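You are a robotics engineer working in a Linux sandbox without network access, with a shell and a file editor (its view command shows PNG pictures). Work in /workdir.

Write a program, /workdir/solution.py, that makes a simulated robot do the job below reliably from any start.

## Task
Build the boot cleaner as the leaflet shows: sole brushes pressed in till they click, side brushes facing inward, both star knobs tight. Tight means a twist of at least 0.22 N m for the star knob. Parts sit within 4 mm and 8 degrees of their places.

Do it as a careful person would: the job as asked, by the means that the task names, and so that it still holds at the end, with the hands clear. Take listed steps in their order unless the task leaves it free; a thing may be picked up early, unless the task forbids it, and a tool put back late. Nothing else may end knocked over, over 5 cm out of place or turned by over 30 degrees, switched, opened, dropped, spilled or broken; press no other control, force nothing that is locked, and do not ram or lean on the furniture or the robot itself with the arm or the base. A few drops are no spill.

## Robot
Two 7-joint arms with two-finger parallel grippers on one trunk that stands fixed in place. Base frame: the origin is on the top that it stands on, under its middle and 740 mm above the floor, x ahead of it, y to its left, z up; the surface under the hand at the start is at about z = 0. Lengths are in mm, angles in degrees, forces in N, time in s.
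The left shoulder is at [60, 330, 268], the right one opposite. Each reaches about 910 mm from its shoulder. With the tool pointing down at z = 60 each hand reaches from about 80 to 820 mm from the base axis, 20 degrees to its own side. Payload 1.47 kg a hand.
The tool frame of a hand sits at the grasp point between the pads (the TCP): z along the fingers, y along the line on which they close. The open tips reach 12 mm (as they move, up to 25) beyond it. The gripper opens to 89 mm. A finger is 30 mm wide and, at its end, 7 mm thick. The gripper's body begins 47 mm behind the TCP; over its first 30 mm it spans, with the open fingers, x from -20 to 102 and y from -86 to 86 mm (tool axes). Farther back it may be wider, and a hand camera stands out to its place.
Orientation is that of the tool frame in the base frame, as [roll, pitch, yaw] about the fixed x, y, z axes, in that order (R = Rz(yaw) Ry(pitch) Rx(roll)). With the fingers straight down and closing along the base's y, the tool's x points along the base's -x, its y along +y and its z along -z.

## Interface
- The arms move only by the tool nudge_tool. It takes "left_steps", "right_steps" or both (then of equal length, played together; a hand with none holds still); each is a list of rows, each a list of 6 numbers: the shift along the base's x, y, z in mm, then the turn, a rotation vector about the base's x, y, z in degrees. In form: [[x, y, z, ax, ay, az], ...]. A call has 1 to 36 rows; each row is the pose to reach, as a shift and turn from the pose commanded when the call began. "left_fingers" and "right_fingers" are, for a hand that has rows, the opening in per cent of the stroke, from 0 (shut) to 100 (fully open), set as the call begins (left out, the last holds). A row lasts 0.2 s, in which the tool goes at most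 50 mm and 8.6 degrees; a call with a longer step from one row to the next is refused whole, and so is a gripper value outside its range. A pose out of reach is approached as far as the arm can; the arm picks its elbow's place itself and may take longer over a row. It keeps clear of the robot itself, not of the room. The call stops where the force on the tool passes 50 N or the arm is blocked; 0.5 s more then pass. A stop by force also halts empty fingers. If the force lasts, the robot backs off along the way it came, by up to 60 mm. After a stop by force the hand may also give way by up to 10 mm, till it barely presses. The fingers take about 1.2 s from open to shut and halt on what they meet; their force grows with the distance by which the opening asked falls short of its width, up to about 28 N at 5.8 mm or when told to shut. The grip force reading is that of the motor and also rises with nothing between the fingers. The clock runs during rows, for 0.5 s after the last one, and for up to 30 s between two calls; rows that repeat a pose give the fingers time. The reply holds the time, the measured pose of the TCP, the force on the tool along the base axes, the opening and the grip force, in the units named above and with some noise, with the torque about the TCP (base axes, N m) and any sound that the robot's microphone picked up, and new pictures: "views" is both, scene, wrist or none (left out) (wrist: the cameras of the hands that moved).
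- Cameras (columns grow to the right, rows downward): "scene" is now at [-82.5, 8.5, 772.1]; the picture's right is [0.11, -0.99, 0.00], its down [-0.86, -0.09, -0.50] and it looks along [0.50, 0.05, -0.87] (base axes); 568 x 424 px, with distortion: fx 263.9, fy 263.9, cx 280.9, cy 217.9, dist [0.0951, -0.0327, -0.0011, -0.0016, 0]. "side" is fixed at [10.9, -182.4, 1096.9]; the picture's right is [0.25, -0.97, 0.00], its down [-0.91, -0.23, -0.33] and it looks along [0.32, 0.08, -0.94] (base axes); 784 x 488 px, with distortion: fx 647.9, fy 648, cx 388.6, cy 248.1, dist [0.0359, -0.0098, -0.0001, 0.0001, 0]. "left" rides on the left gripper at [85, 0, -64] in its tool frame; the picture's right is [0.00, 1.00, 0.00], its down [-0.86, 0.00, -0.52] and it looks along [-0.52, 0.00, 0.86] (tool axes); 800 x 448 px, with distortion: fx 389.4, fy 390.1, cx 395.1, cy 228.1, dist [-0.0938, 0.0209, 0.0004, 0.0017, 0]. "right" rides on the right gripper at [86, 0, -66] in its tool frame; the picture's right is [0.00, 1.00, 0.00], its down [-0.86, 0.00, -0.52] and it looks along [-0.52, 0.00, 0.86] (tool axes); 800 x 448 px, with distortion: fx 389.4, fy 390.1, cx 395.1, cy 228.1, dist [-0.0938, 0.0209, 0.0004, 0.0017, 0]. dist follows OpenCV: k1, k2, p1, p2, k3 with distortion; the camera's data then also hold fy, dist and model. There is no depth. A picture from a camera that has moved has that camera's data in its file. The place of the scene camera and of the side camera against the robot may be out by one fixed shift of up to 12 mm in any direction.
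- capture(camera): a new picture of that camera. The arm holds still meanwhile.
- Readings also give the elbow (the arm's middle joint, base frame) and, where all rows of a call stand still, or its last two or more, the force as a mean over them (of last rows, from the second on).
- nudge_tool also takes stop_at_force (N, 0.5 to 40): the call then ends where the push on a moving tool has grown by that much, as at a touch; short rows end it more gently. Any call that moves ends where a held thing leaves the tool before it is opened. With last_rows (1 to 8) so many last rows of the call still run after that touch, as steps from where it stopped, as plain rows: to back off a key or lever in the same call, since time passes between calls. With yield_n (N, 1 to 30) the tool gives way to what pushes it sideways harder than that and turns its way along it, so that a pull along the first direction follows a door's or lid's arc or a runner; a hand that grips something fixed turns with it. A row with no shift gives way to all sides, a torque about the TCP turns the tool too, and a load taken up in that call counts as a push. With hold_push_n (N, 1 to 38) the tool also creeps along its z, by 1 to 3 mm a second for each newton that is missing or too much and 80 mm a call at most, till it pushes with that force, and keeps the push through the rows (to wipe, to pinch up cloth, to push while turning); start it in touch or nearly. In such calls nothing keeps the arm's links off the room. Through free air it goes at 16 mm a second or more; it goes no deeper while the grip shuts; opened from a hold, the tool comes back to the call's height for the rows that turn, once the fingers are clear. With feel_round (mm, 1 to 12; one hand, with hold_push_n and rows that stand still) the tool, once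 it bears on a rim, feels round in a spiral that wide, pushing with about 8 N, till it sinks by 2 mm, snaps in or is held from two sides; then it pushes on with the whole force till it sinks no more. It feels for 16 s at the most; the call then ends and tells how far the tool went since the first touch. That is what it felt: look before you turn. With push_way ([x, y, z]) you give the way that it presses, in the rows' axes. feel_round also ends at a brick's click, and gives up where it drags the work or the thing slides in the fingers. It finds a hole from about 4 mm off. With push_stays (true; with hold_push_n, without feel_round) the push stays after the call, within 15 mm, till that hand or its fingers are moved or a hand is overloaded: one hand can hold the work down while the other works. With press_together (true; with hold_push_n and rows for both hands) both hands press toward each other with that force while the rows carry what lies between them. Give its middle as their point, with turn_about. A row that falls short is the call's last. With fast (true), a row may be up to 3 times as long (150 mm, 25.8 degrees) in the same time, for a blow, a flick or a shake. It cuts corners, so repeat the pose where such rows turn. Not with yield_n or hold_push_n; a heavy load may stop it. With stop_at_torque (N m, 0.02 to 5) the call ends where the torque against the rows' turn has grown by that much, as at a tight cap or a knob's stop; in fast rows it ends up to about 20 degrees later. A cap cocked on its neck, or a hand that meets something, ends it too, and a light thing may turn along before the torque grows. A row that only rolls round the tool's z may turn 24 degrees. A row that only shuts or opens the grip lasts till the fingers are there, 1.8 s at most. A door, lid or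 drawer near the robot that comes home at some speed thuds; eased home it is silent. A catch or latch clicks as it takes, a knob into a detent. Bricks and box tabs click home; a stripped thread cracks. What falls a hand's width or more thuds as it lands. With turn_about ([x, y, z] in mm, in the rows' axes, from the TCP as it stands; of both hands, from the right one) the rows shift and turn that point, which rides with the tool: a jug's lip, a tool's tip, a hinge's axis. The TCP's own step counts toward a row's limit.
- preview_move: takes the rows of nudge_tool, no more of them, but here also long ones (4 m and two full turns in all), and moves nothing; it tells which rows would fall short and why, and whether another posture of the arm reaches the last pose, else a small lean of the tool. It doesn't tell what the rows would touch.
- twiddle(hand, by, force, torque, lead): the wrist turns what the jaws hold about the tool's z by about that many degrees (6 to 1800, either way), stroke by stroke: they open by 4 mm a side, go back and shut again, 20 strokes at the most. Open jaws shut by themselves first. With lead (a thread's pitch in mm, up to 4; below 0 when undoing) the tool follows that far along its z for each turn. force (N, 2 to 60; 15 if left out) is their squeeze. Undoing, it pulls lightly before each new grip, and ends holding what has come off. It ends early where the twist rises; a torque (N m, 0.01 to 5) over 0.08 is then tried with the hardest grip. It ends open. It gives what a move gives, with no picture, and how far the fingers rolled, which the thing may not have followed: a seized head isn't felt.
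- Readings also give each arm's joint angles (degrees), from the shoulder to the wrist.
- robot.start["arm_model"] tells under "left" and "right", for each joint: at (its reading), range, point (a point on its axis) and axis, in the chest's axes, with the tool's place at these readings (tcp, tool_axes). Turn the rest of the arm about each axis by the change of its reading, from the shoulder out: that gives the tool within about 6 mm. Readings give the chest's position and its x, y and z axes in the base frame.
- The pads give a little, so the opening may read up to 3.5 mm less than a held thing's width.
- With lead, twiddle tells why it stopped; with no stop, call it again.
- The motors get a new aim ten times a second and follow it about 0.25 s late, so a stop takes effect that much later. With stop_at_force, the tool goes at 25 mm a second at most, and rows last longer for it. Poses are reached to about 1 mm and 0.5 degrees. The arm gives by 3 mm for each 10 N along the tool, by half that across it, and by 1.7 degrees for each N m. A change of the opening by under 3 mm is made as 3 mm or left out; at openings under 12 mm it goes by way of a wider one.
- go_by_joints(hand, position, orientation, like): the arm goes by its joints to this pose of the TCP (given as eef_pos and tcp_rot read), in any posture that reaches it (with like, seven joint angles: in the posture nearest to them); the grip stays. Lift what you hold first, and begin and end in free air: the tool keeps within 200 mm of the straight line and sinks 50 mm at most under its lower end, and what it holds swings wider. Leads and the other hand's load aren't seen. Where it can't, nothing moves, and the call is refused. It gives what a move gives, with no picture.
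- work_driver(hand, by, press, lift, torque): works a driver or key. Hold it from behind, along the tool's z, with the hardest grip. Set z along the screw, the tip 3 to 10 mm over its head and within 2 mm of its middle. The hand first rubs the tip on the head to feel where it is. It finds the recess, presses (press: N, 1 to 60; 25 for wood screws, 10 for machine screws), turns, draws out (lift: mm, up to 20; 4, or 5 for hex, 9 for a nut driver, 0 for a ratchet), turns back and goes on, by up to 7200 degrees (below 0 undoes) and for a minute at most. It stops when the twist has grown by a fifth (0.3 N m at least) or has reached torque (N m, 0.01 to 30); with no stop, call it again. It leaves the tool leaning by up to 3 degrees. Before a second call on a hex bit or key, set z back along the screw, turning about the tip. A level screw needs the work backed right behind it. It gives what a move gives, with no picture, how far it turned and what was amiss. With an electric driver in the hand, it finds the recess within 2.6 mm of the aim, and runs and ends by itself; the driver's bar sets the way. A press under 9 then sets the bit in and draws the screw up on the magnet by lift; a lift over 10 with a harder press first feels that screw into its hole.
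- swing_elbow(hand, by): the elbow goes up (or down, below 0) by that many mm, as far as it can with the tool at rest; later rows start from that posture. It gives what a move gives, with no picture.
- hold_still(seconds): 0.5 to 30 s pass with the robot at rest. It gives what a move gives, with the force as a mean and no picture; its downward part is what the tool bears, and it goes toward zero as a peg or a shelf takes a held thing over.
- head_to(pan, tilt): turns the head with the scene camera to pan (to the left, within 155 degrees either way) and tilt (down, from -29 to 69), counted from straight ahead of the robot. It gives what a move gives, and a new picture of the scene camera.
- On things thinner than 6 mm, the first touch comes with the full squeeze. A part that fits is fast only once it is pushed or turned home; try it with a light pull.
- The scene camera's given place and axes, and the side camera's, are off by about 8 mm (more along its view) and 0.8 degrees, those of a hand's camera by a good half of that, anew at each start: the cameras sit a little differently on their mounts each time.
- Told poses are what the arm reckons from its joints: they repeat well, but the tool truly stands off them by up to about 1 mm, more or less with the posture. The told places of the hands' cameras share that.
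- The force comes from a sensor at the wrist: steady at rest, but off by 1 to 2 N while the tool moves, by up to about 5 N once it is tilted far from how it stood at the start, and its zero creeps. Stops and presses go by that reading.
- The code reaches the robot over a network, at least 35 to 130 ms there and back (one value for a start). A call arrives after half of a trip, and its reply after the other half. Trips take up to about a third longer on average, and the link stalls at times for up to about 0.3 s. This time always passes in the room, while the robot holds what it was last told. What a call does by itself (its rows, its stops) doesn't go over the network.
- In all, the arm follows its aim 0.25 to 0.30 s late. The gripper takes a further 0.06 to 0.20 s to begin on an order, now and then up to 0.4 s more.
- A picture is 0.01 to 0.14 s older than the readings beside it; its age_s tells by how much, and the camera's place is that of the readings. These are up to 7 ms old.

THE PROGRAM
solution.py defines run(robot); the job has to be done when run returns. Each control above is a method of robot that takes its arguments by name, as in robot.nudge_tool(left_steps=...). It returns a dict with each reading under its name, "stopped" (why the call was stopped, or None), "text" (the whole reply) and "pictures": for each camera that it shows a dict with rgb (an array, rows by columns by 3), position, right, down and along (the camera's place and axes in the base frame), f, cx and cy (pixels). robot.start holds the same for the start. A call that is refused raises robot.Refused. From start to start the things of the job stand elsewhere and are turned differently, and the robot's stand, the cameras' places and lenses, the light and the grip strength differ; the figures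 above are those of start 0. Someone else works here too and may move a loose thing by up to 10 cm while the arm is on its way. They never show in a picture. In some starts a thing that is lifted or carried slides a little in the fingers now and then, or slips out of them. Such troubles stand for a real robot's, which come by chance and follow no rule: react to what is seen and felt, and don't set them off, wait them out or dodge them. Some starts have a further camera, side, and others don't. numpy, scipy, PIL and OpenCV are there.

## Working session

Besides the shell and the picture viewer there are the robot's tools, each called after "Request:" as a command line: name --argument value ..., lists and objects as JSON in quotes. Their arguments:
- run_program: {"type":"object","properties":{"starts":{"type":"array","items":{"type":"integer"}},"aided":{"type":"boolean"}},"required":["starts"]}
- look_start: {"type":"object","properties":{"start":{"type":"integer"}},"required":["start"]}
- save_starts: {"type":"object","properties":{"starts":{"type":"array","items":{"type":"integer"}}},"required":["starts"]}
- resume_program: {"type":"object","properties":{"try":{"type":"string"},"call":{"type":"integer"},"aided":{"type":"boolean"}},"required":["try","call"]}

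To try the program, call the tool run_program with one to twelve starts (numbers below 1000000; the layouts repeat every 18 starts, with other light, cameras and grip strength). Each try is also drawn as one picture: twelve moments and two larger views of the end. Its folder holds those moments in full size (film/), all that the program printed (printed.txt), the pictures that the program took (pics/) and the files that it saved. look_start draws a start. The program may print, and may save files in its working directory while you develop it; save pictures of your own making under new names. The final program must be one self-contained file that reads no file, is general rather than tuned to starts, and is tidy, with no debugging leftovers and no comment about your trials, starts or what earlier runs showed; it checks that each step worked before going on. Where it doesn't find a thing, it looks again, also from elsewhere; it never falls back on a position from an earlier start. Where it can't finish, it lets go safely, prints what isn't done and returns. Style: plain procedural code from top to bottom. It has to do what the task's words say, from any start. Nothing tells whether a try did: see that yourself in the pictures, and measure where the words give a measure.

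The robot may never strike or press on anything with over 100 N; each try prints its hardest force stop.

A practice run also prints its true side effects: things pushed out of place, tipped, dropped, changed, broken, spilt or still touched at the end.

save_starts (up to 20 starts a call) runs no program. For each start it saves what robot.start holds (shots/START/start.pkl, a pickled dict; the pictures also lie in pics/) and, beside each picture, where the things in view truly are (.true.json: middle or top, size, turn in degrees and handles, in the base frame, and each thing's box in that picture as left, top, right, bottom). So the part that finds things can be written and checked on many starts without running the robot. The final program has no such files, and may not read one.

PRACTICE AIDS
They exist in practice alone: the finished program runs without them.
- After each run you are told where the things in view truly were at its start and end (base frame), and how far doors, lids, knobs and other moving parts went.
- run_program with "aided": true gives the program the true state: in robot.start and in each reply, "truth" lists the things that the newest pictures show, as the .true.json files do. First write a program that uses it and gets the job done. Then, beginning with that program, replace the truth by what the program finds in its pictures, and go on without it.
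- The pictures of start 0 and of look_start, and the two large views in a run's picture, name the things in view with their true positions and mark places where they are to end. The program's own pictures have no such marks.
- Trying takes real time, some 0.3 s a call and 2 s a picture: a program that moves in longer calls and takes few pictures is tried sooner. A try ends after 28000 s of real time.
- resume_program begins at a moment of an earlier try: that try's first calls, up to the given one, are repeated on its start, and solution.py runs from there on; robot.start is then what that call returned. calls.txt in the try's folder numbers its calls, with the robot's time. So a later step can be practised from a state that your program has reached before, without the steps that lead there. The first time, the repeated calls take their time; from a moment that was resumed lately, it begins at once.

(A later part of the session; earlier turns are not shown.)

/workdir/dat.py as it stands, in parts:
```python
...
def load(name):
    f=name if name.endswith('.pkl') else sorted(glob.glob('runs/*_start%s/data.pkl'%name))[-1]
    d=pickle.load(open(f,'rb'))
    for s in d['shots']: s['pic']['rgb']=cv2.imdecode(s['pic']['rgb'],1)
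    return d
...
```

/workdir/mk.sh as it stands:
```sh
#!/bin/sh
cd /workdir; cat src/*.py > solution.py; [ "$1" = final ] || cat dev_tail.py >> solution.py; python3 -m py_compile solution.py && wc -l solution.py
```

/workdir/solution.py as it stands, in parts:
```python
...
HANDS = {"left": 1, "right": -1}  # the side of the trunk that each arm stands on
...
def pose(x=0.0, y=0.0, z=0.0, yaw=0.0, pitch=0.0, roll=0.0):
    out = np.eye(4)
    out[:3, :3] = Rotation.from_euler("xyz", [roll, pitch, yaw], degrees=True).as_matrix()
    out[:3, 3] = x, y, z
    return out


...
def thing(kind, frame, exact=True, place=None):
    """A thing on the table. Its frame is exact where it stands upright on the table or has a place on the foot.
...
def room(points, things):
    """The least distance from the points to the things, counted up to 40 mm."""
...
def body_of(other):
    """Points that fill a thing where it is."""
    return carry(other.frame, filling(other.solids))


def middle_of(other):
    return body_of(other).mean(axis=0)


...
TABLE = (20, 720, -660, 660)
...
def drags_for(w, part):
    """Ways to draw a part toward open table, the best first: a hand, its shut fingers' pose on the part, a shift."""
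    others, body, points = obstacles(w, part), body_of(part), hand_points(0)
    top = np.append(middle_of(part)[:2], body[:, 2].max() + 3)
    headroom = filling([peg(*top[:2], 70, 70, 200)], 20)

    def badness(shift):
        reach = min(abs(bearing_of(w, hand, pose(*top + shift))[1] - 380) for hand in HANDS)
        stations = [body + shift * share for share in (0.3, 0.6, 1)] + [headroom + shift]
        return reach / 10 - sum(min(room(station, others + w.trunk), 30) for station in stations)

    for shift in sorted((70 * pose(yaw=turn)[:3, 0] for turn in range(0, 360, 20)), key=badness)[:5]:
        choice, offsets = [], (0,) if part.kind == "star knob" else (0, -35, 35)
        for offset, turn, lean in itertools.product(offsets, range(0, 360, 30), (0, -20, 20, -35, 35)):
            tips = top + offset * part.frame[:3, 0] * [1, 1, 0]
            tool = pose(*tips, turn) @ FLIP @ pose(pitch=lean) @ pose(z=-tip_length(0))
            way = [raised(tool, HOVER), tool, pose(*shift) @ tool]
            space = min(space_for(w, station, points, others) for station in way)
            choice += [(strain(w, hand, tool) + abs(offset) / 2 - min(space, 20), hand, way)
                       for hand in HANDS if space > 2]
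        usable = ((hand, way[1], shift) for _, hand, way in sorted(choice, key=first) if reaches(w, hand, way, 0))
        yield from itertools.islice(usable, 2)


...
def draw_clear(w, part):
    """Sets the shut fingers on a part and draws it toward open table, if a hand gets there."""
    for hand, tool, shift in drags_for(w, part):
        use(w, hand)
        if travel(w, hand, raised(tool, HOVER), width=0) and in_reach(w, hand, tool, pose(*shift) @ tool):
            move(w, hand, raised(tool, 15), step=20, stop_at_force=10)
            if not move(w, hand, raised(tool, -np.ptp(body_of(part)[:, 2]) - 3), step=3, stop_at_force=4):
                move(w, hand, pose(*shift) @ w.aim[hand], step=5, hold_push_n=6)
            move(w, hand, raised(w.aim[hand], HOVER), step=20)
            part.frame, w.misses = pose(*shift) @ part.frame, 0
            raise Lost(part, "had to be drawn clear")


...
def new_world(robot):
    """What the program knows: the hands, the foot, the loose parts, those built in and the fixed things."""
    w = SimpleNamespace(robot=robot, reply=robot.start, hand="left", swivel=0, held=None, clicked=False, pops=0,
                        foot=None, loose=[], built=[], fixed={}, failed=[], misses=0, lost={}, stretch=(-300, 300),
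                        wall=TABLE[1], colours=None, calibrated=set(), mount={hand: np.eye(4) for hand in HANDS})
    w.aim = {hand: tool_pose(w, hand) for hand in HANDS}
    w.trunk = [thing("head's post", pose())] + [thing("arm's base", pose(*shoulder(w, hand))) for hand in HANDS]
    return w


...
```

View /workdir/my/s117.png

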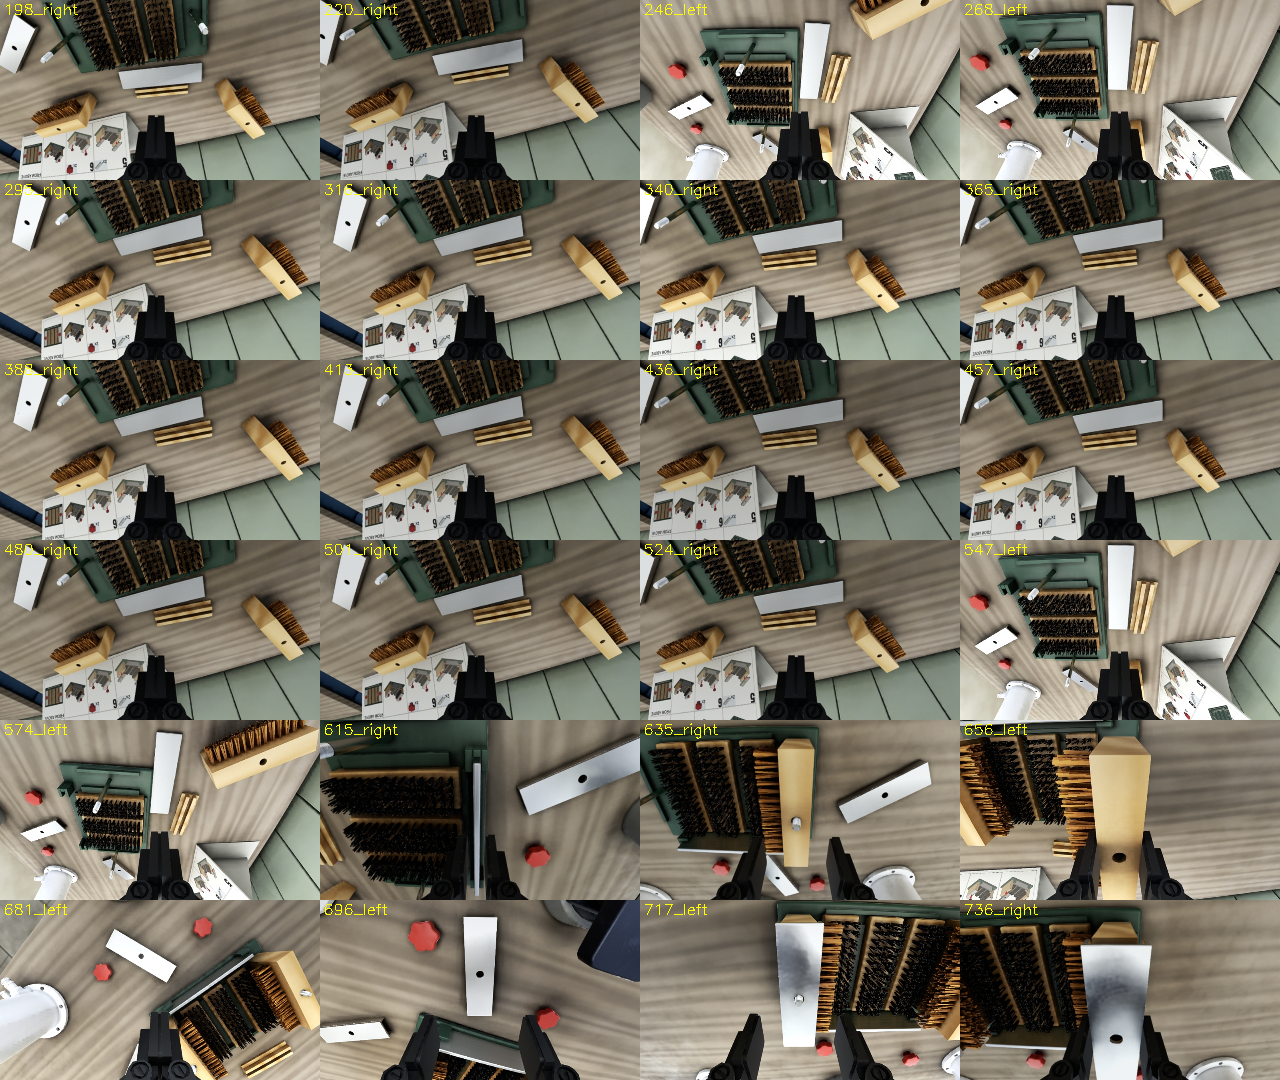

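```bash
cd /workdir && python3 - <<'EOF'
import glob
def sub(old, new):
    hits = [f for f in glob.glob('src/*.py') if old in open(f).read()]
    assert len(hits) == 1, (old, hits)
    t = open(hits[0]).read(); assert t.count(old) == 1, old
    open(hits[0], 'w').write(t.replace(old, new))
sub('''        return reach / 10 - sum(min(room(station, others + w.trunk), 30) for station in stations)
''', '''        again = np.linalg.norm((top + shift)[:2] - w.drawn_to) < 45  # the last drag led there, and was in vain
        return reach / 10 + 25 * again - sum(min(room(station, others + w.trunk), 30) for station in stations)
''')
sub('''            part.frame, w.misses = pose(*shift) @ part.frame, 0
''', '''            part.frame, w.misses = pose(*shift) @ part.frame, 0
            w.drawn_to = middle_of(part)[:2]
''')
sub('''                        wall=TABLE[1], colours=None, calibrated=set(), mount={hand: np.eye(4) for hand in HANDS})
''', '''                        drawn_to=np.zeros(2), wall=TABLE[1], colours=None, calibrated=set(),
                        mount={hand: np.eye(4) for hand in HANDS})
''')
EOF
./mk.sh final && cat > my/dragtest.py <<'EOF'
import pickle, sys, numpy as np
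sys.path.insert(0, '/workdir')
from solution import *
st = pickle.load(open('/workdir/runs/047_start115/data.pkl', 'rb'))['start']
w = new_world(SimpleNamespace(robot=None, start=st)); w.wall = 775
w.foot = thing("foot", pose(350, -40, 0, -9))
w.built = [("sole brush", pose(0, y, 13.3)) for y in (0, 56, -56)]
w.fixed = {"rest": thing("rest", pose(511, -39, 0, -102)), "leaflet": thing("leaflet", pose(655, -371, 0, 0))}
w.loose = [thing("side brush", pose(605, 135, 0, 114)), thing("side brush", pose(474, -282, 0, -179)), thing("rain cover", pose(309, -279, 0, 23))]
for c, yaw in (((461, -40), -100), ((457, -70), -106), ((462, -15), -99)):
    bar = thing("mud bar", pose(*c, 3, yaw) @ pose(roll=90) @ pose(z=-22.5), exact=False)
    w.drawn_to = np.zeros(2)
    for _ in range(4):
        hand, tool, shift = next(drags_for(w, bar))
        print(c, hand, shift.round(), 'room to the rest', round(room(body_of(bar) + shift, [w.fixed["rest"]])), 'foot', round(room(body_of(bar) + shift, [w.foot])))
        w.drawn_to = (middle_of(bar) + shift)[:2]
EOF
python3 my/dragtest.py
```

```text
1780 solution.py
(461, -40) right [-12. -69.   0.] room to the rest 4 foot 0
(461, -40) right [12. 69.  0.] room to the rest 6 foot 2
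(461, -40) right [-12. -69.   0.] room to the rest 4 foot 0
(461, -40) right [12. 69.  0.] room to the rest 6 foot 2
(457, -70) right [-12. -69.   0.] room to the rest -5 foot -4Traceback (most recent call last):
  File "/workdir/my/dragtest.py", line 14, in <module>
    hand, tool, shift = next(drags_for(w, bar))
                        ~~~~^^^^^^^^^^^^^^^^^^^
StopIteration
```

```bash
cd /workdir && python3 - <<'EOF'
import glob
def sub(old, new):
    hits = [f for f in glob.glob('src/*.py') if old in open(f).read()]
    assert len(hits) == 1, (old, hits)
    t = open(hits[0]).read(); assert t.count(old) == 1, old
    open(hits[0], 'w').write(t.replace(old, new))
sub('''        again = np.linalg.norm((top + shift)[:2] - w.drawn_to) < 45  # the last drag led there, and was in vain
        return reach / 10 + 25 * again - sum(min(room(station, others + w.trunk), 30) for station in stations)
''', '''        return reach / 10 - sum(min(room(station, others + w.trunk), 30) for station in stations)

    def was_in_vain(shift):
        return np.linalg.norm((top + shift)[:2] - w.drawn_to) < 45
''')
sub('''    for shift in sorted((70 * pose(yaw=turn)[:3, 0] for turn in range(0, 360, 20)), key=badness)[:5]:
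''', '''    shifts = sorted((70 * pose(yaw=turn)[:3, 0] for turn in range(0, 360, 20)), key=badness)[:5]
    for shift in sorted(shifts, key=was_in_vain):
''')
EOF
./mk.sh final && python3 my/dragtest.py && diff my/final_v6.py solution.py; awk 'length>120' solution.py | wc -l; cp solution.py my/final_v6.py; rm -rf src_v6; cp -r src src_v6; md5sum solution.py
```

```text
1783 solution.py
(461, -40) right [-12. -69.   0.] room to the rest 4 foot 0
(461, -40) right [12. 69.  0.] room to the rest 6 foot 2
(461, -40) right [-12. -69.   0.] room to the rest 4 foot 0
(461, -40) right [12. 69.  0.] room to the rest 6 foot 2
(457, -70) right [-12. -69.   0.] room to the rest -5 foot -4
(457, -70) right [-12. -69.   0.] room to the rest -5 foot -4
(457, -70) right [-12. -69.   0.] room to the rest -5 foot -4
(457, -70) right [-12. -69.   0.] room to the rest -5 foot -4
(462, -15) right [12. 69.  0.] room to the rest 8 foot 1
(462, -15) right [-12. -69.   0.] room to the rest 8 foot -2
(462, -15) right [12. 69.  0.] room to the rest 8 foot 1
(462, -15) right [-12. -69.   0.] room to the rest 8 foot -2
1011c1011,1015
<     for shift in sorted((70 * pose(yaw=turn)[:3, 0] for turn in range(0, 360, 20)), key=badness)[:5]:
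---
>     def was_in_vain(shift):
>         return np.linalg.norm((top + shift)[:2] - w.drawn_to) < 45
> 
>     shifts = sorted((70 * pose(yaw=turn)[:3, 0] for turn in range(0, 360, 20)), key=badness)[:5]
>     for shift in sorted(shifts, key=was_in_vain):
1485a1490
>             w.drawn_to = middle_of(part)[:2]
1761c1766,1767
<                         wall=TABLE[1], colours=None, calibrated=set(), mount={hand: np.eye(4) for hand in HANDS})
---
>                         drawn_to=np.zeros(2), wall=TABLE[1], colours=None, calibrated=set(),
>                         mount={hand: np.eye(4) for hand in HANDS})
0
e5967d2de4b7029ebb1238facb3fc026  solution.py
```

Request:
run_program --starts '[122,123,124,125,126,127,128]' --aided false

```text
start 122: the program ran to its end; ended at 1102 s after 479 calls; force stops 0; side effects: none; picture: runs/049_start122/film.png
truly, at the start (base frame, mm): boot cleaner foot middle [341.0, 46.0, 55.0], turned -91.0 degrees; side brush middle [544.0, 247.0, 43.0], turned 99.0 degrees; rain cover middle [311.0, -210.0, 8.0], turned 146.0 degrees; side brush middle [460.0, -242.0, 43.0], turned -147.0 degrees; rain cover middle [142.0, 54.0, 8.0], turned 146.0 degrees; mud bar middle [532.0, 73.0, 29.0], turned -96.0 degrees; sole brush middle [362.0, 299.0, 19.0], turned -94.0 degrees; sole brush middle [391.0, 456.0, 19.0], turned 43.0 degrees; sole brush middle [222.0, -353.0, 19.0], turned -68.0 degrees; star knob middle [177.0, 191.0, 12.0], turned 70.0 degrees; star knob middle [111.0, -115.0, 12.0], turned 25.0 degrees; slotted rest middle [532.0, 73.0, 9.0], turned -96.0 degrees; boot cleaner leaflet middle [652.0, -261.0, 133.0], turned -90.0 degrees
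truly, at the end (base frame, mm): boot cleaner foot middle [341.0, 46.0, 55.0], turned -91.0 degrees; side brush middle [351.0, 141.0, 55.0], turned -91.0 degrees; rain cover middle [351.0, 154.0, 92.0], turned -91.0 degrees; side brush middle [345.0, -50.0, 55.0], turned 88.0 degrees; rain cover middle [346.0, -63.0, 92.0], turned 89.0 degrees; mud bar middle [260.0, 49.0, 35.0], turned -91.0 degrees; sole brush middle [349.0, 102.0, 31.0], turned -91.0 degrees; sole brush middle [347.0, 46.0, 31.0], turned 89.0 degrees; sole brush middle [346.0, -10.0, 31.0], turned 88.0 degrees; star knob middle [350.0, 154.0, 112.0], turned 165.0 degrees; star knob middle [344.0, -62.0, 112.0], turned -17.0 degrees
The rain cover has been set down for a new look.
The rain cover has been set down for a new look.
The boot cleaner is built.

start 123: the program ran to its end; ended at 1249 s after 585 calls; force stops 0; side effects: none; picture: runs/049_start123/film.png
truly, at the start (base frame, mm): boot cleaner foot middle [356.0, 71.0, 55.0], turned -85.0 degrees; side brush middle [557.0, 244.0, 43.0], turned -169.0 degrees; rain cover middle [144.0, -197.0, 8.0], turned -151.0 degrees; side brush middle [442.0, -309.0, 43.0], turned -15.0 degrees; rain cover middle [167.0, 30.0, 8.0], turned 50.0 degrees; mud bar middle [511.0, 44.0, 29.0], turned -92.0 degrees; sole brush middle [426.0, 308.0, 19.0], turned -106.0 degrees; sole brush middle [224.0, 434.0, 19.0], turned -43.0 degrees; sole brush middle [324.0, -138.0, 19.0], turned 91.0 degrees; star knob middle [211.0, 135.0, 12.0], turned 118.0 degrees; star knob middle [279.0, -341.0, 12.0], turned -100.0 degrees; slotted rest middle [511.0, 44.0, 9.0], turned -92.0 degrees; boot cleaner leaflet middle [637.0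, -290.0, 133.0], turned -84.0 degrees
truly, at the end (base frame, mm): boot cleaner foot middle [357.0, 71.0, 55.0], turned -85.0 degrees; side brush middle [354.0, 167.0, 55.0], turned -85.0 degrees; rain cover middle [374.0, -36.0, 92.0], turned 95.0 degrees; side brush middle [372.0, -23.0, 55.0], turned 95.0 degrees; rain cover middle [352.0, 179.0, 92.0], turned 95.0 degrees; mud bar middle [275.0, 63.0, 35.0], turned -85.0 degrees; sole brush middle [358.0, 128.0, 31.0], turned 95.0 degrees; sole brush middle [368.0, 16.0, 31.0], turned -85.0 degrees; sole brush middle [363.0, 72.0, 31.0], turned -85.0 degrees; star knob middle [373.0, -36.0, 112.0], turned -69.0 degrees; star knob middle [353.0, 179.0, 112.0], turned -75.0 degrees
The sole brush isn't fast in its seat.
The sole brush couldn't be gripped as it lies.
The sole brush had to be drawn clear.
The rain cover isn't where it was.
The rain cover had to be drawn clear.
The boot cleaner is built.

start 124: the program ran to its end; ended at 1095 s after 502 calls; force stops 0; side effects: none; picture: runs/049_start124/film.png
truly, at the start (base frame, mm): boot cleaner foot middle [364.0, 31.0, 55.0], turned -91.0 degrees; side brush middle [247.0, 305.0, 43.0], turned 81.0 degrees; rain cover middle [208.0, -311.0, 8.0], turned 66.0 degrees; side brush middle [456.0, -213.0, 43.0], turned -173.0 degrees; rain cover middle [128.0, 82.0, 8.0], turned -139.0 degrees; mud bar middle [495.0, 18.0, 29.0], turned -90.0 degrees; sole brush middle [447.0, 270.0, 19.0], turned -145.0 degrees; sole brush middle [462.0, 446.0, 19.0], turned -128.0 degrees; sole brush middle [298.0, -180.0, 19.0], turned 104.0 degrees; star knob middle [146.0, -77.0, 12.0], turned -27.0 degrees; star knob middle [164.0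, -190.0, 12.0], turned -88.0 degrees; slotted rest middle [495.0, 18.0, 9.0], turned -90.0 degrees; boot cleaner leaflet middle [651.0, -265.0, 133.0], turned -89.0 degrees
truly, at the end (base frame, mm): boot cleaner foot middle [364.0, 31.0, 55.0], turned -91.0 degrees; side brush middle [372.0, 126.0, 55.0], turned -90.0 degrees; rain cover middle [371.0, -77.0, 92.0], turned 89.0 degrees; side brush middle [370.0, -63.0, 55.0], turned 89.0 degrees; rain cover middle [372.0, 140.0, 92.0], turned -90.0 degrees; mud bar middle [283.0, 31.0, 35.0], turned -90.0 degrees; sole brush middle [371.0, 31.0, 31.0], turned -90.0 degrees; sole brush middle [371.0, 87.0, 31.0], turned -90.0 degrees; sole brush middle [370.0, -25.0, 31.0], turned -91.0 degrees; star knob middle [370.0, -77.0, 112.0], turned -95.0 degrees; star knob middle [372.0, 139.0, 112.0], turned -78.0 degrees
The side brush slipped in the fingers.
The side brush has been set down for a new look.
The boot cleaner is built.

start 125: the program ran to its end; ended at 844 s after 344 calls; force stops 0; side effects: none; picture: runs/049_start125/film.png
truly, at the start (base frame, mm): boot cleaner foot middle [358.0, 35.0, 55.0], turned -90.0 degrees; side brush middle [537.0, 268.0, 43.0], turned 59.0 degrees; rain cover middle [303.0, -197.0, 8.0], turned 130.0 degrees; side brush middle [469.0, -252.0, 43.0], turned 158.0 degrees; rain cover middle [242.0, 335.0, 8.0], turned 1.0 degrees; mud bar middle [514.0, 45.0, 29.0], turned -99.0 degrees; sole brush middle [351.0, 232.0, 19.0], turned -74.0 degrees; sole brush middle [331.0, 417.0, 19.0], turned -21.0 degrees; sole brush middle [183.0, -255.0, 19.0], turned 8.0 degrees; star knob middle [214.0, -2.0, 12.0], turned 27.0 degrees; star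 knob middle [120.0, 39.0, 12.0], turned 47.0 degrees; slotted rest middle [514.0, 45.0, 9.0], turned -99.0 degrees; boot cleaner leaflet middle [660.0, -250.0, 133.0], turned -92.0 degrees
truly, at the end (base frame, mm): boot cleaner foot middle [358.0, 35.0, 55.0], turned -90.0 degrees; side brush middle [363.0, 129.0, 55.0], turned -90.0 degrees; rain cover middle [365.0, 142.0, 92.0], turned -90.0 degrees; side brush middle [365.0, -59.0, 55.0], turned 90.0 degrees; rain cover middle [366.0, -73.0, 92.0], turned -90.0 degrees; mud bar middle [277.0, 35.0, 35.0], turned -90.0 degrees; sole brush middle [364.0, 91.0, 31.0], turned 90.0 degrees; sole brush middle [365.0, 35.0, 31.0], turned -89.0 degrees; sole brush middle [365.0, -21.0, 31.0], turned -90.0 degrees; star knob middle [364.0, 143.0, 112.0], turned 106.0 degrees; star knob middle [365.0, -73.0, 112.0], turned -26.0 degrees
The boot cleaner is built.

start 126: the program ran to its end; ended at 1293 s after 620 calls; force stops 0; side effects: none; picture: runs/049_start126/film.png
truly, at the start (base frame, mm): boot cleaner foot middle [373.0, 59.0, 55.0], turned -94.0 degrees; side brush middle [650.0, 74.0, 43.0], turned 7.0 degrees; rain cover middle [318.0, -249.0, 8.0], turned -86.0 degrees; side brush middle [339.0, -177.0, 43.0], turned -90.0 degrees; rain cover middle [157.0, -6.0, 8.0], turned 61.0 degrees; mud bar middle [546.0, 21.0, 29.0], turned -92.0 degrees; sole brush middle [307.0, 291.0, 19.0], turned -80.0 degrees; sole brush middle [450.0, 451.0, 19.0], turned -13.0 degrees; sole brush middle [250.0, -342.0, 19.0], turned 70.0 degrees; star knob middle [595.0, 213.0, 12.0], turned 60.0 degrees; star knob middle [180.0, -148.0, 12.0], turned -79.0 degrees; boot cleaner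 leaflet middle [574.0, -327.0, 133.0], turned -90.0 degrees; slotted rest middle [546.0, 21.0, 9.0], turned -92.0 degrees
truly, at the end (base frame, mm): boot cleaner foot middle [373.0, 60.0, 55.0], turned -94.0 degrees; side brush middle [386.0, 154.0, 55.0], turned -94.0 degrees; rain cover middle [372.0, -48.0, 92.0], turned 86.0 degrees; side brush middle [371.0, -35.0, 55.0], turned 86.0 degrees; rain cover middle [388.0, 167.0, 92.0], turned 86.0 degrees; mud bar middle [292.0, 65.0, 35.0], turned -94.0 degrees; sole brush middle [383.0, 115.0, 31.0], turned -94.0 degrees; sole brush middle [379.0, 59.0, 31.0], turned -94.0 degrees; sole brush middle [375.0, 3.0, 31.0], turned -95.0 degrees; star knob middle [387.0, 167.0, 112.0], turned 36.0 degrees; star knob middle [371.0, -49.0, 112.0], turned -80.0 degrees
The mud bar slipped in the fingers.
The mud bar has been set down for a new look.
The side brush has been set down for a new look.
The side brush slipped in the fingers.
The side brush has been set down for a new look.
The rain cover slipped in the fingers.
The boot cleaner is built.

start 127: the program ran to its end; ended at 982 s after 438 calls; force stops 0; side effects: none; picture: runs/049_start127/film.png
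truly, at the start (base frame, mm): boot cleaner foot middle [304.0, 2.0, 55.0], turned -79.0 degrees; side brush middle [562.0, 126.0, 43.0], turned -9.0 degrees; rain cover middle [238.0, -345.0, 8.0], turned 74.0 degrees; side brush middle [412.0, -277.0, 43.0], turned 154.0 degrees; rain cover middle [66.0, 157.0, 8.0], turned 21.0 degrees; mud bar middle [480.0, 88.0, 29.0], turned -98.0 degrees; sole brush middle [271.0, 217.0, 19.0], turned -83.0 degrees; sole brush middle [253.0, 290.0, 19.0], turned -90.0 degrees; sole brush middle [225.0, -202.0, 19.0], turned -105.0 degrees; star knob middle [386.0, 337.0, 12.0], turned 35.0 degrees; star knob middle [95.0, -61.0, 12.0], turned -18.0 degrees; slotted rest middle [480.0, 88.0, 9.0], turned -98.0 degrees; boot cleaner leaflet middle [604.0, -292.0, 133.0], turned -94.0 degrees
truly, at the end (base frame, mm): boot cleaner foot middle [304.0, 2.0, 55.0], turned -79.0 degrees; side brush middle [292.0, 97.0, 55.0], turned -79.0 degrees; rain cover middle [332.0, -103.0, 92.0], turned 101.0 degrees; side brush middle [330.0, -90.0, 54.0], turned 101.0 degrees; rain cover middle [289.0, 110.0, 92.0], turned 101.0 degrees; mud bar middle [225.0, -13.0, 35.0], turned -79.0 degrees; sole brush middle [299.0, 58.0, 31.0], turned -79.0 degrees; sole brush middle [321.0, -51.0, 31.0], turned -79.0 degrees; sole brush middle [310.0, 4.0, 31.0], turned -78.0 degrees; star knob middle [289.0, 109.0, 112.0], turned -10.0 degrees; star knob middle [331.0, -102.0, 112.0], turned -76.0 degrees
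The sole brush isn't where it was.
The boot cleaner is built.

start 128: the program ran to its end; ended at 937 s after 405 calls; force stops 0; side effects: none; picture: runs/049_start128/film.png
truly, at the start (base frame, mm): boot cleaner foot middle [372.0, -20.0, 55.0], turned -92.0 degrees; side brush middle [516.0, 252.0, 43.0], turned -35.0 degrees; rain cover middle [264.0, -256.0, 8.0], turned 75.0 degrees; side brush middle [485.0, -288.0, 43.0], turned 5.0 degrees; rain cover middle [111.0, 144.0, 8.0], turned 65.0 degrees; mud bar middle [554.0, 5.0, 29.0], turned -104.0 degrees; sole brush middle [139.0, -20.0, 19.0], turned 40.0 degrees; sole brush middle [317.0, 281.0, 19.0], turned -14.0 degrees; sole brush middle [306.0, -461.0, 19.0], turned -138.0 degrees; star knob middle [394.0, 160.0, 12.0], turned -137.0 degrees; star knob middle [172.0, -129.0, 12.0], turned -92.0 degrees; slotted rest middle [554.0, 5.0, 9.0], turned -104.0 degrees; boot cleaner leaflet middle [660.0, -345.0, 133.0], turned -91.0 degrees
truly, at the end (base frame, mm): boot cleaner foot middle [372.0, -20.0, 55.0], turned -92.0 degrees; side brush middle [382.0, 75.0, 55.0], turned -92.0 degrees; rain cover middle [375.0, -128.0, 92.0], turned 87.0 degrees; side brush middle [375.0, -115.0, 55.0], turned 87.0 degrees; rain cover middle [383.0, 89.0, 92.0], turned 88.0 degrees; mud bar middle [292.0, -16.0, 35.0], turned -92.0 degrees; sole brush middle [379.0, -20.0, 31.0], turned 87.0 degrees; sole brush middle [381.0, 36.0, 31.0], turned -92.0 degrees; sole brush middle [376.0, -76.0, 31.0], turned -93.0 degrees; star knob middle [374.0, -128.0, 112.0], turned 99.0 degrees; star knob middle [383.0, 88.0, 112.0], turned -108.0 degrees
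The star knob has been set down for a new look.
The boot cleaner is built.
```

```bash
cd /workdir && md5sum solution.py my/final_v6.py
```

```text
e5967d2de4b7029ebb1238facb3fc026  solution.py
e5967d2de4b7029ebb1238facb3fc026  my/final_v6.py
```

Request:
run_program --starts '[129,130,131,132,133,134,135]' --aided false

```text
start 129: the program ran to its end; ended at 1343 s after 664 calls; force stops 0; side effects: none; picture: runs/050_start129/film.png
truly, at the start (base frame, mm): boot cleaner foot middle [359.0, 166.0, 55.0], turned -91.0 degrees; side brush middle [545.0, 412.0, 43.0], turned -14.0 degrees; rain cover middle [135.0, 28.0, 8.0], turned 6.0 degrees; side brush middle [308.0, -68.0, 43.0], turned -159.0 degrees; rain cover middle [159.0, 147.0, 8.0], turned 89.0 degrees; mud bar middle [527.0, 172.0, 29.0], turned -58.0 degrees; sole brush middle [238.0, 381.0, 19.0], turned 76.0 degrees; sole brush middle [386.0, 563.0, 19.0], turned -23.0 degrees; sole brush middle [358.0, -255.0, 19.0], turned -106.0 degrees; star knob middle [528.0, 287.0, 12.0], turned -85.0 degrees; star knob middle [220.0, -111.0, 12.0], turned 92.0 degrees; slotted rest middle [527.0, 172.0, 9.0], turned -58.0 degrees; boot cleaner leaflet middle [650.0, -152.0, 133.0], turned -94.0 degrees
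truly, at the end (base frame, mm): boot cleaner foot middle [360.0, 165.0, 55.0], turned -91.0 degrees; side brush middle [364.0, 71.0, 55.0], turned 88.0 degrees; rain cover middle [364.0, 57.0, 92.0], turned -92.0 degrees; side brush middle [369.0, 261.0, 55.0], turned -91.0 degrees; rain cover middle [369.0, 273.0, 92.0], turned -91.0 degrees; mud bar middle [279.0, 167.0, 35.0], turned -91.0 degrees; sole brush middle [368.0, 221.0, 31.0], turned -92.0 degrees; sole brush middle [366.0, 165.0, 31.0], turned 89.0 degrees; sole brush middle [365.0, 109.0, 31.0], turned -91.0 degrees; star knob middle [369.0, 273.0, 112.0], turned 157.0 degrees; star knob middle [364.0, 57.0, 112.0], turned 86.0 degrees
The sole brush has been set down for a new look.
The mud bar has been set down for a new look.
The mud bar has been set down for a new look.
The side brush has been set down for a new look.
The boot cleaner is built.

start 130: the program ran to its end; ended at 951 s after 414 calls; force stops 0; side effects: none; picture: runs/050_start130/film.png
truly, at the start (base frame, mm): boot cleaner foot middle [370.0, 110.0, 55.0], turned -90.0 degrees; side brush middle [441.0, 377.0, 43.0], turned -136.0 degrees; rain cover middle [146.0, -165.0, 8.0], turned 104.0 degrees; side brush middle [398.0, -198.0, 43.0], turned -2.0 degrees; rain cover middle [148.0, 208.0, 8.0], turned -155.0 degrees; mud bar middle [514.0, 133.0, 29.0], turned -102.0 degrees; sole brush middle [209.0, 392.0, 19.0], turned 76.0 degrees; sole brush middle [258.0, 548.0, 19.0], turned -44.0 degrees; sole brush middle [227.0, -75.0, 19.0], turned -90.0 degrees; star knob middle [235.0, 186.0, 12.0], turned -74.0 degrees; star knob middle [165.0, 54.0, 12.0], turned -79.0 degrees; slotted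 rest middle [514.0, 133.0, 9.0], turned -102.0 degrees; boot cleaner leaflet middle [596.0, -214.0, 133.0], turned -88.0 degrees
truly, at the end (base frame, mm): boot cleaner foot middle [370.0, 110.0, 55.0], turned -90.0 degrees; side brush middle [376.0, 206.0, 55.0], turned -90.0 degrees; rain cover middle [378.0, 3.0, 92.0], turned 90.0 degrees; side brush middle [377.0, 15.0, 55.0], turned 90.0 degrees; rain cover middle [375.0, 218.0, 92.0], turned 90.0 degrees; mud bar middle [288.0, 109.0, 35.0], turned 90.0 degrees; sole brush middle [376.0, 54.0, 31.0], turned -89.0 degrees; sole brush middle [376.0, 166.0, 31.0], turned -89.0 degrees; sole brush middle [376.0, 110.0, 31.0], turned -89.0 degrees; star knob middle [377.0, 2.0, 112.0], turned 107.0 degrees; star knob middle [376.0, 218.0, 112.0], turned -14.0 degrees
The sole brush had to be drawn clear.
The boot cleaner is built.

start 131: the program ran to its end; ended at 1101 s after 472 calls; force stops 0; side effects: none; picture: runs/050_start131/film.png
truly, at the start (base frame, mm): boot cleaner foot middle [328.0, 1.0, 55.0], turned -88.0 degrees; side brush middle [550.0, 182.0, 43.0], turned -168.0 degrees; rain cover middle [179.0, -321.0, 8.0], turned -16.0 degrees; side brush middle [383.0, -307.0, 43.0], turned -14.0 degrees; rain cover middle [120.0, 59.0, 8.0], turned 159.0 degrees; mud bar middle [463.0, 16.0, 29.0], turned -91.0 degrees; sole brush middle [104.0, 208.0, 19.0], turned -97.0 degrees; sole brush middle [314.0, 245.0, 19.0], turned -154.0 degrees; sole brush middle [248.0, -189.0, 19.0], turned -77.0 degrees; star knob middle [326.0, 370.0, 12.0], turned 61.0 degrees; star knob middle [167.0, -103.0, 12.0], turned -56.0 degrees; boot cleaner leaflet middle [605.0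, -281.0, 133.0], turned -89.0 degrees; slotted rest middle [463.0, 16.0, 9.0], turned -91.0 degrees
truly, at the end (base frame, mm): boot cleaner foot middle [328.0, 1.0, 55.0], turned -88.0 degrees; side brush middle [330.0, 97.0, 55.0], turned -88.0 degrees; rain cover middle [332.0, 110.0, 92.0], turned 92.0 degrees; side brush middle [336.0, -93.0, 54.0], turned 92.0 degrees; rain cover middle [338.0, -106.0, 92.0], turned 91.0 degrees; mud bar middle [247.0, -1.0, 35.0], turned -88.0 degrees; sole brush middle [332.0, 57.0, 31.0], turned -89.0 degrees; sole brush middle [334.0, 1.0, 31.0], turned 92.0 degrees; sole brush middle [336.0, -55.0, 31.0], turned -89.0 degrees; star knob middle [331.0, 109.0, 112.0], turned -17.0 degrees; star knob middle [337.0, -107.0, 112.0], turned 35.0 degrees
The mud bar slipped in the fingers.
The rain cover slipped in the fingers.
The boot cleaner is built.

start 132: the program ran to its end; ended at 861 s after 370 calls; force stops 0; side effects: none; picture: runs/050_start132/film.png
truly, at the start (base frame, mm): boot cleaner foot middle [366.0, 100.0, 55.0], turned -90.0 degrees; side brush middle [568.0, 260.0, 43.0], turned -85.0 degrees; rain cover middle [131.0, 46.0, 8.0], turned 28.0 degrees; side brush middle [451.0, -181.0, 43.0], turned -151.0 degrees; rain cover middle [217.0, 178.0, 8.0], turned 3.0 degrees; mud bar middle [498.0, 72.0, 29.0], turned -93.0 degrees; sole brush middle [272.0, 340.0, 19.0], turned 78.0 degrees; sole brush middle [385.0, 496.0, 19.0], turned -132.0 degrees; sole brush middle [261.0, -93.0, 19.0], turned -90.0 degrees; star knob middle [125.0, 236.0, 12.0], turned 6.0 degrees; star knob middle [266.0, -199.0, 12.0], turned 1.0 degrees; slotted rest middle [498.0, 72.0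, 9.0], turned -93.0 degrees; boot cleaner leaflet middle [664.0, -217.0, 133.0], turned -89.0 degrees
truly, at the end (base frame, mm): boot cleaner foot middle [367.0, 100.0, 55.0], turned -90.0 degrees; side brush middle [373.0, 196.0, 55.0], turned -90.0 degrees; rain cover middle [374.0, -9.0, 92.0], turned -90.0 degrees; side brush middle [375.0, 5.0, 55.0], turned 90.0 degrees; rain cover middle [374.0, 208.0, 92.0], turned -90.0 degrees; mud bar middle [286.0, 100.0, 35.0], turned -90.0 degrees; sole brush middle [373.0, 156.0, 31.0], turned 90.0 degrees; sole brush middle [374.0, 100.0, 31.0], turned -90.0 degrees; sole brush middle [374.0, 44.0, 31.0], turned 90.0 degrees; star knob middle [374.0, -8.0, 112.0], turned -16.0 degrees; star knob middle [373.0, 208.0, 112.0], turned 22.0 degrees
The boot cleaner is built.

start 133: the program ran to its end; ended at 1151 s after 517 calls; force stops 0; side effects: none; picture: runs/050_start133/film.png
truly, at the start (base frame, mm): boot cleaner foot middle [362.0, -122.0, 55.0], turned -90.0 degrees; side brush middle [416.0, 124.0, 43.0], turned -10.0 degrees; rain cover middle [139.0, -494.0, 8.0], turned 166.0 degrees; side brush middle [375.0, -535.0, 43.0], turned 5.0 degrees; rain cover middle [102.0, -60.0, 8.0], turned -12.0 degrees; mud bar middle [507.0, -283.0, 29.0], turned -104.0 degrees; sole brush middle [269.0, 222.0, 19.0], turned 4.0 degrees; sole brush middle [541.0, 25.0, 19.0], turned -179.0 degrees; sole brush middle [310.0, -372.0, 19.0], turned -77.0 degrees; star knob middle [234.0, -238.0, 12.0], turned -91.0 degrees; star knob middle [167.0, -265.0, 12.0], turned -1.0 degrees; boot cleaner leaflet middle [654.0, -439.0, 133.0], turned -90.0 degrees; slotted rest middle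 [507.0, -283.0, 9.0], turned -104.0 degrees
truly, at the end (base frame, mm): boot cleaner foot middle [362.0, -122.0, 55.0], turned -90.0 degrees; side brush middle [369.0, -28.0, 55.0], turned -90.0 degrees; rain cover middle [370.0, -16.0, 92.0], turned -90.0 degrees; side brush middle [369.0, -218.0, 55.0], turned 90.0 degrees; rain cover middle [367.0, -231.0, 92.0], turned 90.0 degrees; mud bar middle [281.0, -121.0, 35.0], turned -90.0 degrees; sole brush middle [368.0, -123.0, 31.0], turned 90.0 degrees; sole brush middle [368.0, -67.0, 31.0], turned 90.0 degrees; sole brush middle [368.0, -179.0, 31.0], turned -91.0 degrees; star knob middle [369.0, -15.0, 112.0], turned 40.0 degrees; star knob middle [368.0, -231.0, 112.0], turned -84.0 degrees
The boot cleaner is built.

start 134: the program ran to its end; ended at 956 s after 435 calls; force stops 0; side effects: none; picture: runs/050_start134/film.png
truly, at the start (base frame, mm): boot cleaner foot middle [373.0, 112.0, 55.0], turned -92.0 degrees; side brush middle [638.0, 299.0, 43.0], turned 15.0 degrees; rain cover middle [169.0, -24.0, 8.0], turned -11.0 degrees; side brush middle [435.0, -153.0, 43.0], turned -16.0 degrees; rain cover middle [204.0, 331.0, 8.0], turned 81.0 degrees; mud bar middle [535.0, 225.0, 29.0], turned -99.0 degrees; sole brush middle [184.0, 474.0, 19.0], turned 118.0 degrees; sole brush middle [422.0, 409.0, 19.0], turned -118.0 degrees; sole brush middle [297.0, -181.0, 19.0], turned -41.0 degrees; star knob middle [310.0, 483.0, 12.0], turned -171.0 degrees; star knob middle [194.0, 261.0, 12.0], turned 71.0 degrees; boot cleaner leaflet middle [633.0, -181.0, 133.0], turned -96.0 degrees; slotted rest middle [535.0, 225.0, 9.0], turned -99.0 degrees
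truly, at the end (base frame, mm): boot cleaner foot middle [373.0, 112.0, 55.0], turned -92.0 degrees; side brush middle [383.0, 208.0, 55.0], turned -92.0 degrees; rain cover middle [383.0, 221.0, 92.0], turned 88.0 degrees; side brush middle [376.0, 17.0, 55.0], turned 88.0 degrees; rain cover middle [377.0, 4.0, 92.0], turned 88.0 degrees; mud bar middle [292.0, 115.0, 35.0], turned -92.0 degrees; sole brush middle [378.0, 56.0, 31.0], turned -92.0 degrees; sole brush middle [380.0, 112.0, 31.0], turned -92.0 degrees; sole brush middle [381.0, 168.0, 31.0], turned 88.0 degrees; star knob middle [383.0, 220.0, 112.0], turned 102.0 degrees; star knob middle [376.0, 4.0, 112.0], turned -20.0 degrees
The rain cover has been set down for a new look.
The boot cleaner is built.

start 135: the program ran to its end; ended at 3681 s after 2938 calls; force stops 0; side effects: none; picture: runs/050_start135/film.png
truly, at the start (base frame, mm): boot cleaner foot middle [347.0, -41.0, 55.0], turned -101.0 degrees; side brush middle [605.0, 135.0, 43.0], turned 114.0 degrees; rain cover middle [309.0, -279.0, 8.0], turned 23.0 degrees; side brush middle [474.0, -282.0, 43.0], turned -179.0 degrees; rain cover middle [136.0, -74.0, 8.0], turned 108.0 degrees; mud bar middle [511.0, -39.0, 29.0], turned -102.0 degrees; sole brush middle [286.0, 161.0, 19.0], turned -87.0 degrees; sole brush middle [278.0, 317.0, 19.0], turned 38.0 degrees; sole brush middle [415.0, -416.0, 19.0], turned -111.0 degrees; star knob middle [183.0, 38.0, 12.0], turned -173.0 degrees; star knob middle [107.0, -159.0, 12.0], turned -13.0 degrees; slotted rest middle [511.0, -39.0, 9.0], turned -102.0 degrees; boot cleaner leaflet middle [655.0, -371.0, 133.0], turned -91.0 degrees
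truly, at the end (base frame, mm): boot cleaner foot middle [347.0, -41.0, 55.0], turned -101.0 degrees; side brush middle [372.0, 50.0, 55.0], turned -101.0 degrees; rain cover middle [375.0, 64.0, 93.0], turned 79.0 degrees; side brush middle [337.0, -137.0, 55.0], turned 80.0 degrees; rain cover middle [472.0, 163.0, 8.0], turned 68.0 degrees; mud bar middle [268.0, -26.0, 35.0], turned -101.0 degrees; sole brush middle [364.0, 12.0, 31.0], turned -100.0 degrees; sole brush middle [354.0, -43.0, 31.0], turned 80.0 degrees; sole brush middle [344.0, -98.0, 31.0], turned 79.0 degrees; star knob middle [183.0, 38.0, 12.0], turned -173.0 degrees; star knob middle [107.0, -159.0, 12.0], turned -13.0 degrees
The side brush has been set down for a new look.
The rain cover isn't where it was.
The rain cover has been set down for a new look.
The rain cover has been set down for a new look.
The rain cover has been set down for a new look.
The rain cover has been set down for a new look.
The rain cover has been set down for a new look.
The rain cover has been set down for a new look.
The rain cover has been set down for a new look.
The rain cover has been set down for a new look.
The rain cover has been set down for a new look.
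The rain cover has been set down for a new look.
The rain cover has been set down for a new look.
The rain cover has been set down for a new look.
The rain cover has been set down for a new look.
The rain cover has been set down for a new look.
The rain cover has been set down for a new look.
The rain cover has been set down for a new look.
The rain cover has been set down for a new look.
The rain cover has been set down for a new look.
The rain cover has been set down for a new look.
The rain cover has been set down for a new look.
Stopped, since a rain cover won't go into its place.
Not built in: 1 rain cover, 2 star knob.
```

```bash
cd /workdir && md5sum solution.py my/final_v6.py && ls runs/050_start135/pics/*.png | wc -l && sed -n '/^def see_part/,/^# -.* the steps/p' solution.py
```

```text
e5967d2de4b7029ebb1238facb3fc026  solution.py
e5967d2de4b7029ebb1238facb3fc026  my/final_v6.py
490
def see_part(w, part):
    """Finds an upright part again in a picture from above it, and notes where it is now. Tells whether it is there."""
    view, kind, others = look(w), part.kind, obstacles(w, part)
    frame, share = settle(w, [view], kind, part.frame, others)
    found = [frame for likeness, frame in find(w, [view], kind, 3, around(part.frame, 130), part.frame[2, 3])
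             if likeness > 0.5 and not is_known(w, kind, frame, part)]
    nearest = min(found, key=lambda frame: apart(frame, part.frame)[0], default=None)
    if nearest is not None:
        again = settle(w, [view], kind, nearest, others)
        frame, share = again if apart(nearest, frame)[0] > 8 or again[1] > share else (frame, share)
    if share < 0.35:
        return False
    part.frame = min((frame @ pose(yaw=turn) for turn in turns_of(kind)), key=lambda frame: apart(frame, part.frame)[1])
    return True


def see_between(w, part, grasp):
    """Measures how a part sits between the shut pads, which have squared it up, and notes its edges in the picture.

    Tells how well the picture shows the part there.
    """
    view, grip = look(w), inv(grasp.tool)
    grip[[0, 2], 3] = (inv(view.tool) @ part.frame)[[0, 2], 3]
    slack = (3, 3, 0, 0, 0, 10) if part.kind == "star knob" else (3, 1, 0, 0, 0, 0)
    starts = [view.tool @ pose(x) @ grip for x in (0, -2, 2, -4, 4, -6, 6)]
    frame, share = best_fit(w, [view], starts, part.solids, slack)
    grip[0, 3] = (inv(view.tool) @ frame)[0, 3] if share > 0.35 else grip[0, 3]
    part.marks = match_edges(view, eye_of(w, view), frame, part.solids, (), 3, view.colour)
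    shown = view.free > 0
    if part.kind == "sole brush" and not grasp.side:
        blank_out(w, view, frame, [box(-62, 62, -15, 15, 37, 38)], 1)
    part.marks.bristles = shown & (view.free == 0)
    part.marks.grain = grain(view)[part.marks.bristles]
    part.grip, part.width, part.side = grip, opening(w, w.hand), grasp.side
    return share


def grain(view):
    grey = np.log(view.colour.mean(axis=2) + 0.04)
    return grey - cv2.GaussianBlur(grey, (0, 0), 4)


def grip_holds(view, marks):
    """Whether the held part's edges, along and across it, and its bristles show where they did when it was taken."""
    offsets = find_edges(view.colour, marks.pixels, marks.normals, 6)[0]
    clear, across = marks.clarity > 0.4, abs(marks.normals[:, 1]) > 0.7
    if any(np.median(abs(offsets[group])) > 2.5 for group in (clear & across, clear & ~across) if group.sum() > 2):
        return False
    now, shifts = grain(view), itertools.product(range(-2, 3), repeat=2)
    return not marks.bristles.any() or any(
        np.corrcoef(marks.grain, np.roll(now, shift, (0, 1))[marks.bristles])[0, 1] > 0.45 for shift in shifts)


def see_foot(w, view):
    """Measures the foot's place, past what is held and what is built onto it. Tells whether it was there."""
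    blank_out(w, view, view.tool @ w.held.grip, w.held.solids, 15)
    frame, share = fit(w, [view], w.foot.frame, FOOT, (5, 5, 0, 0, 0, 0), (9, 6, 4, 3, 2),
                       seated(w) + surroundings(w))
    if share > 0.48:
        w.foot.frame = frame
    return share > 0.48


def locate_foot(w, views):
    """Notes where the foot is now, if the pictures show it: by its plate and by the last long part built on."""
    old, fits = w.foot.frame, []
    marks = [("foot", pose())] + [(kind, place) for kind, place in w.built if kind != "star knob"][-1:]
    for kind, place in marks:
        for _, found in find(w, views, kind, 2, around(old @ place, 150), place[2, 3]):
            starts = [found @ turn @ inv(place) for turn in (pose(), pose(-13 * (kind == "foot"), yaw=180))]
            start = min(starts, key=lambda frame: apart(frame, old)[1])
            others = [thing(its_kind, start @ its_place) for its_kind, its_place in w.built]
            fits.append(fit(w, views, start, FOOT, FLAT, (14, 9, 6, 4, 3, 2), others))
    frame, share = max(fits, key=second)
    if share > 0.55:
        w.foot.frame = frame


def find_foot_again(w):
    """Looks for the foot from higher up, with the part in hand. Tells whether it has been moved."""
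    views, old, above = [], w.foot.frame, raised(w.aim[w.hand], 140)
    for goal in (above, above @ pose(yaw=40), above @ pose(yaw=-40)):
        if in_reach(w, w.hand, goal) and move(w, w.hand, goal, step=30):
            views.append(look(w))
            blank_out(w, views[-1], views[-1].tool @ w.held.grip, w.held.solids, 15)
    if views:
        locate_foot(w, views)
    return apart(old, w.foot.frame)[0] > 4


def see_seated(w, part, place):
    """Whether a picture shows the part in its place on the foot."""
    view, frame = look(w), w.foot.frame @ place
    starts = [frame @ pose(yaw=turn) for turn in ((-20, 0, 20) if part.kind == "star knob" else (0,))]
    found, share = best_fit(w, [view], starts, part.solids, (3, 3, 1, 0, 0, 10), (8, 5, 3, 2), obstacles(w, part))
    return share > 0.35 and apart(found, frame)[0] < 4


# ---------------------------------------------------------------- the steps
```

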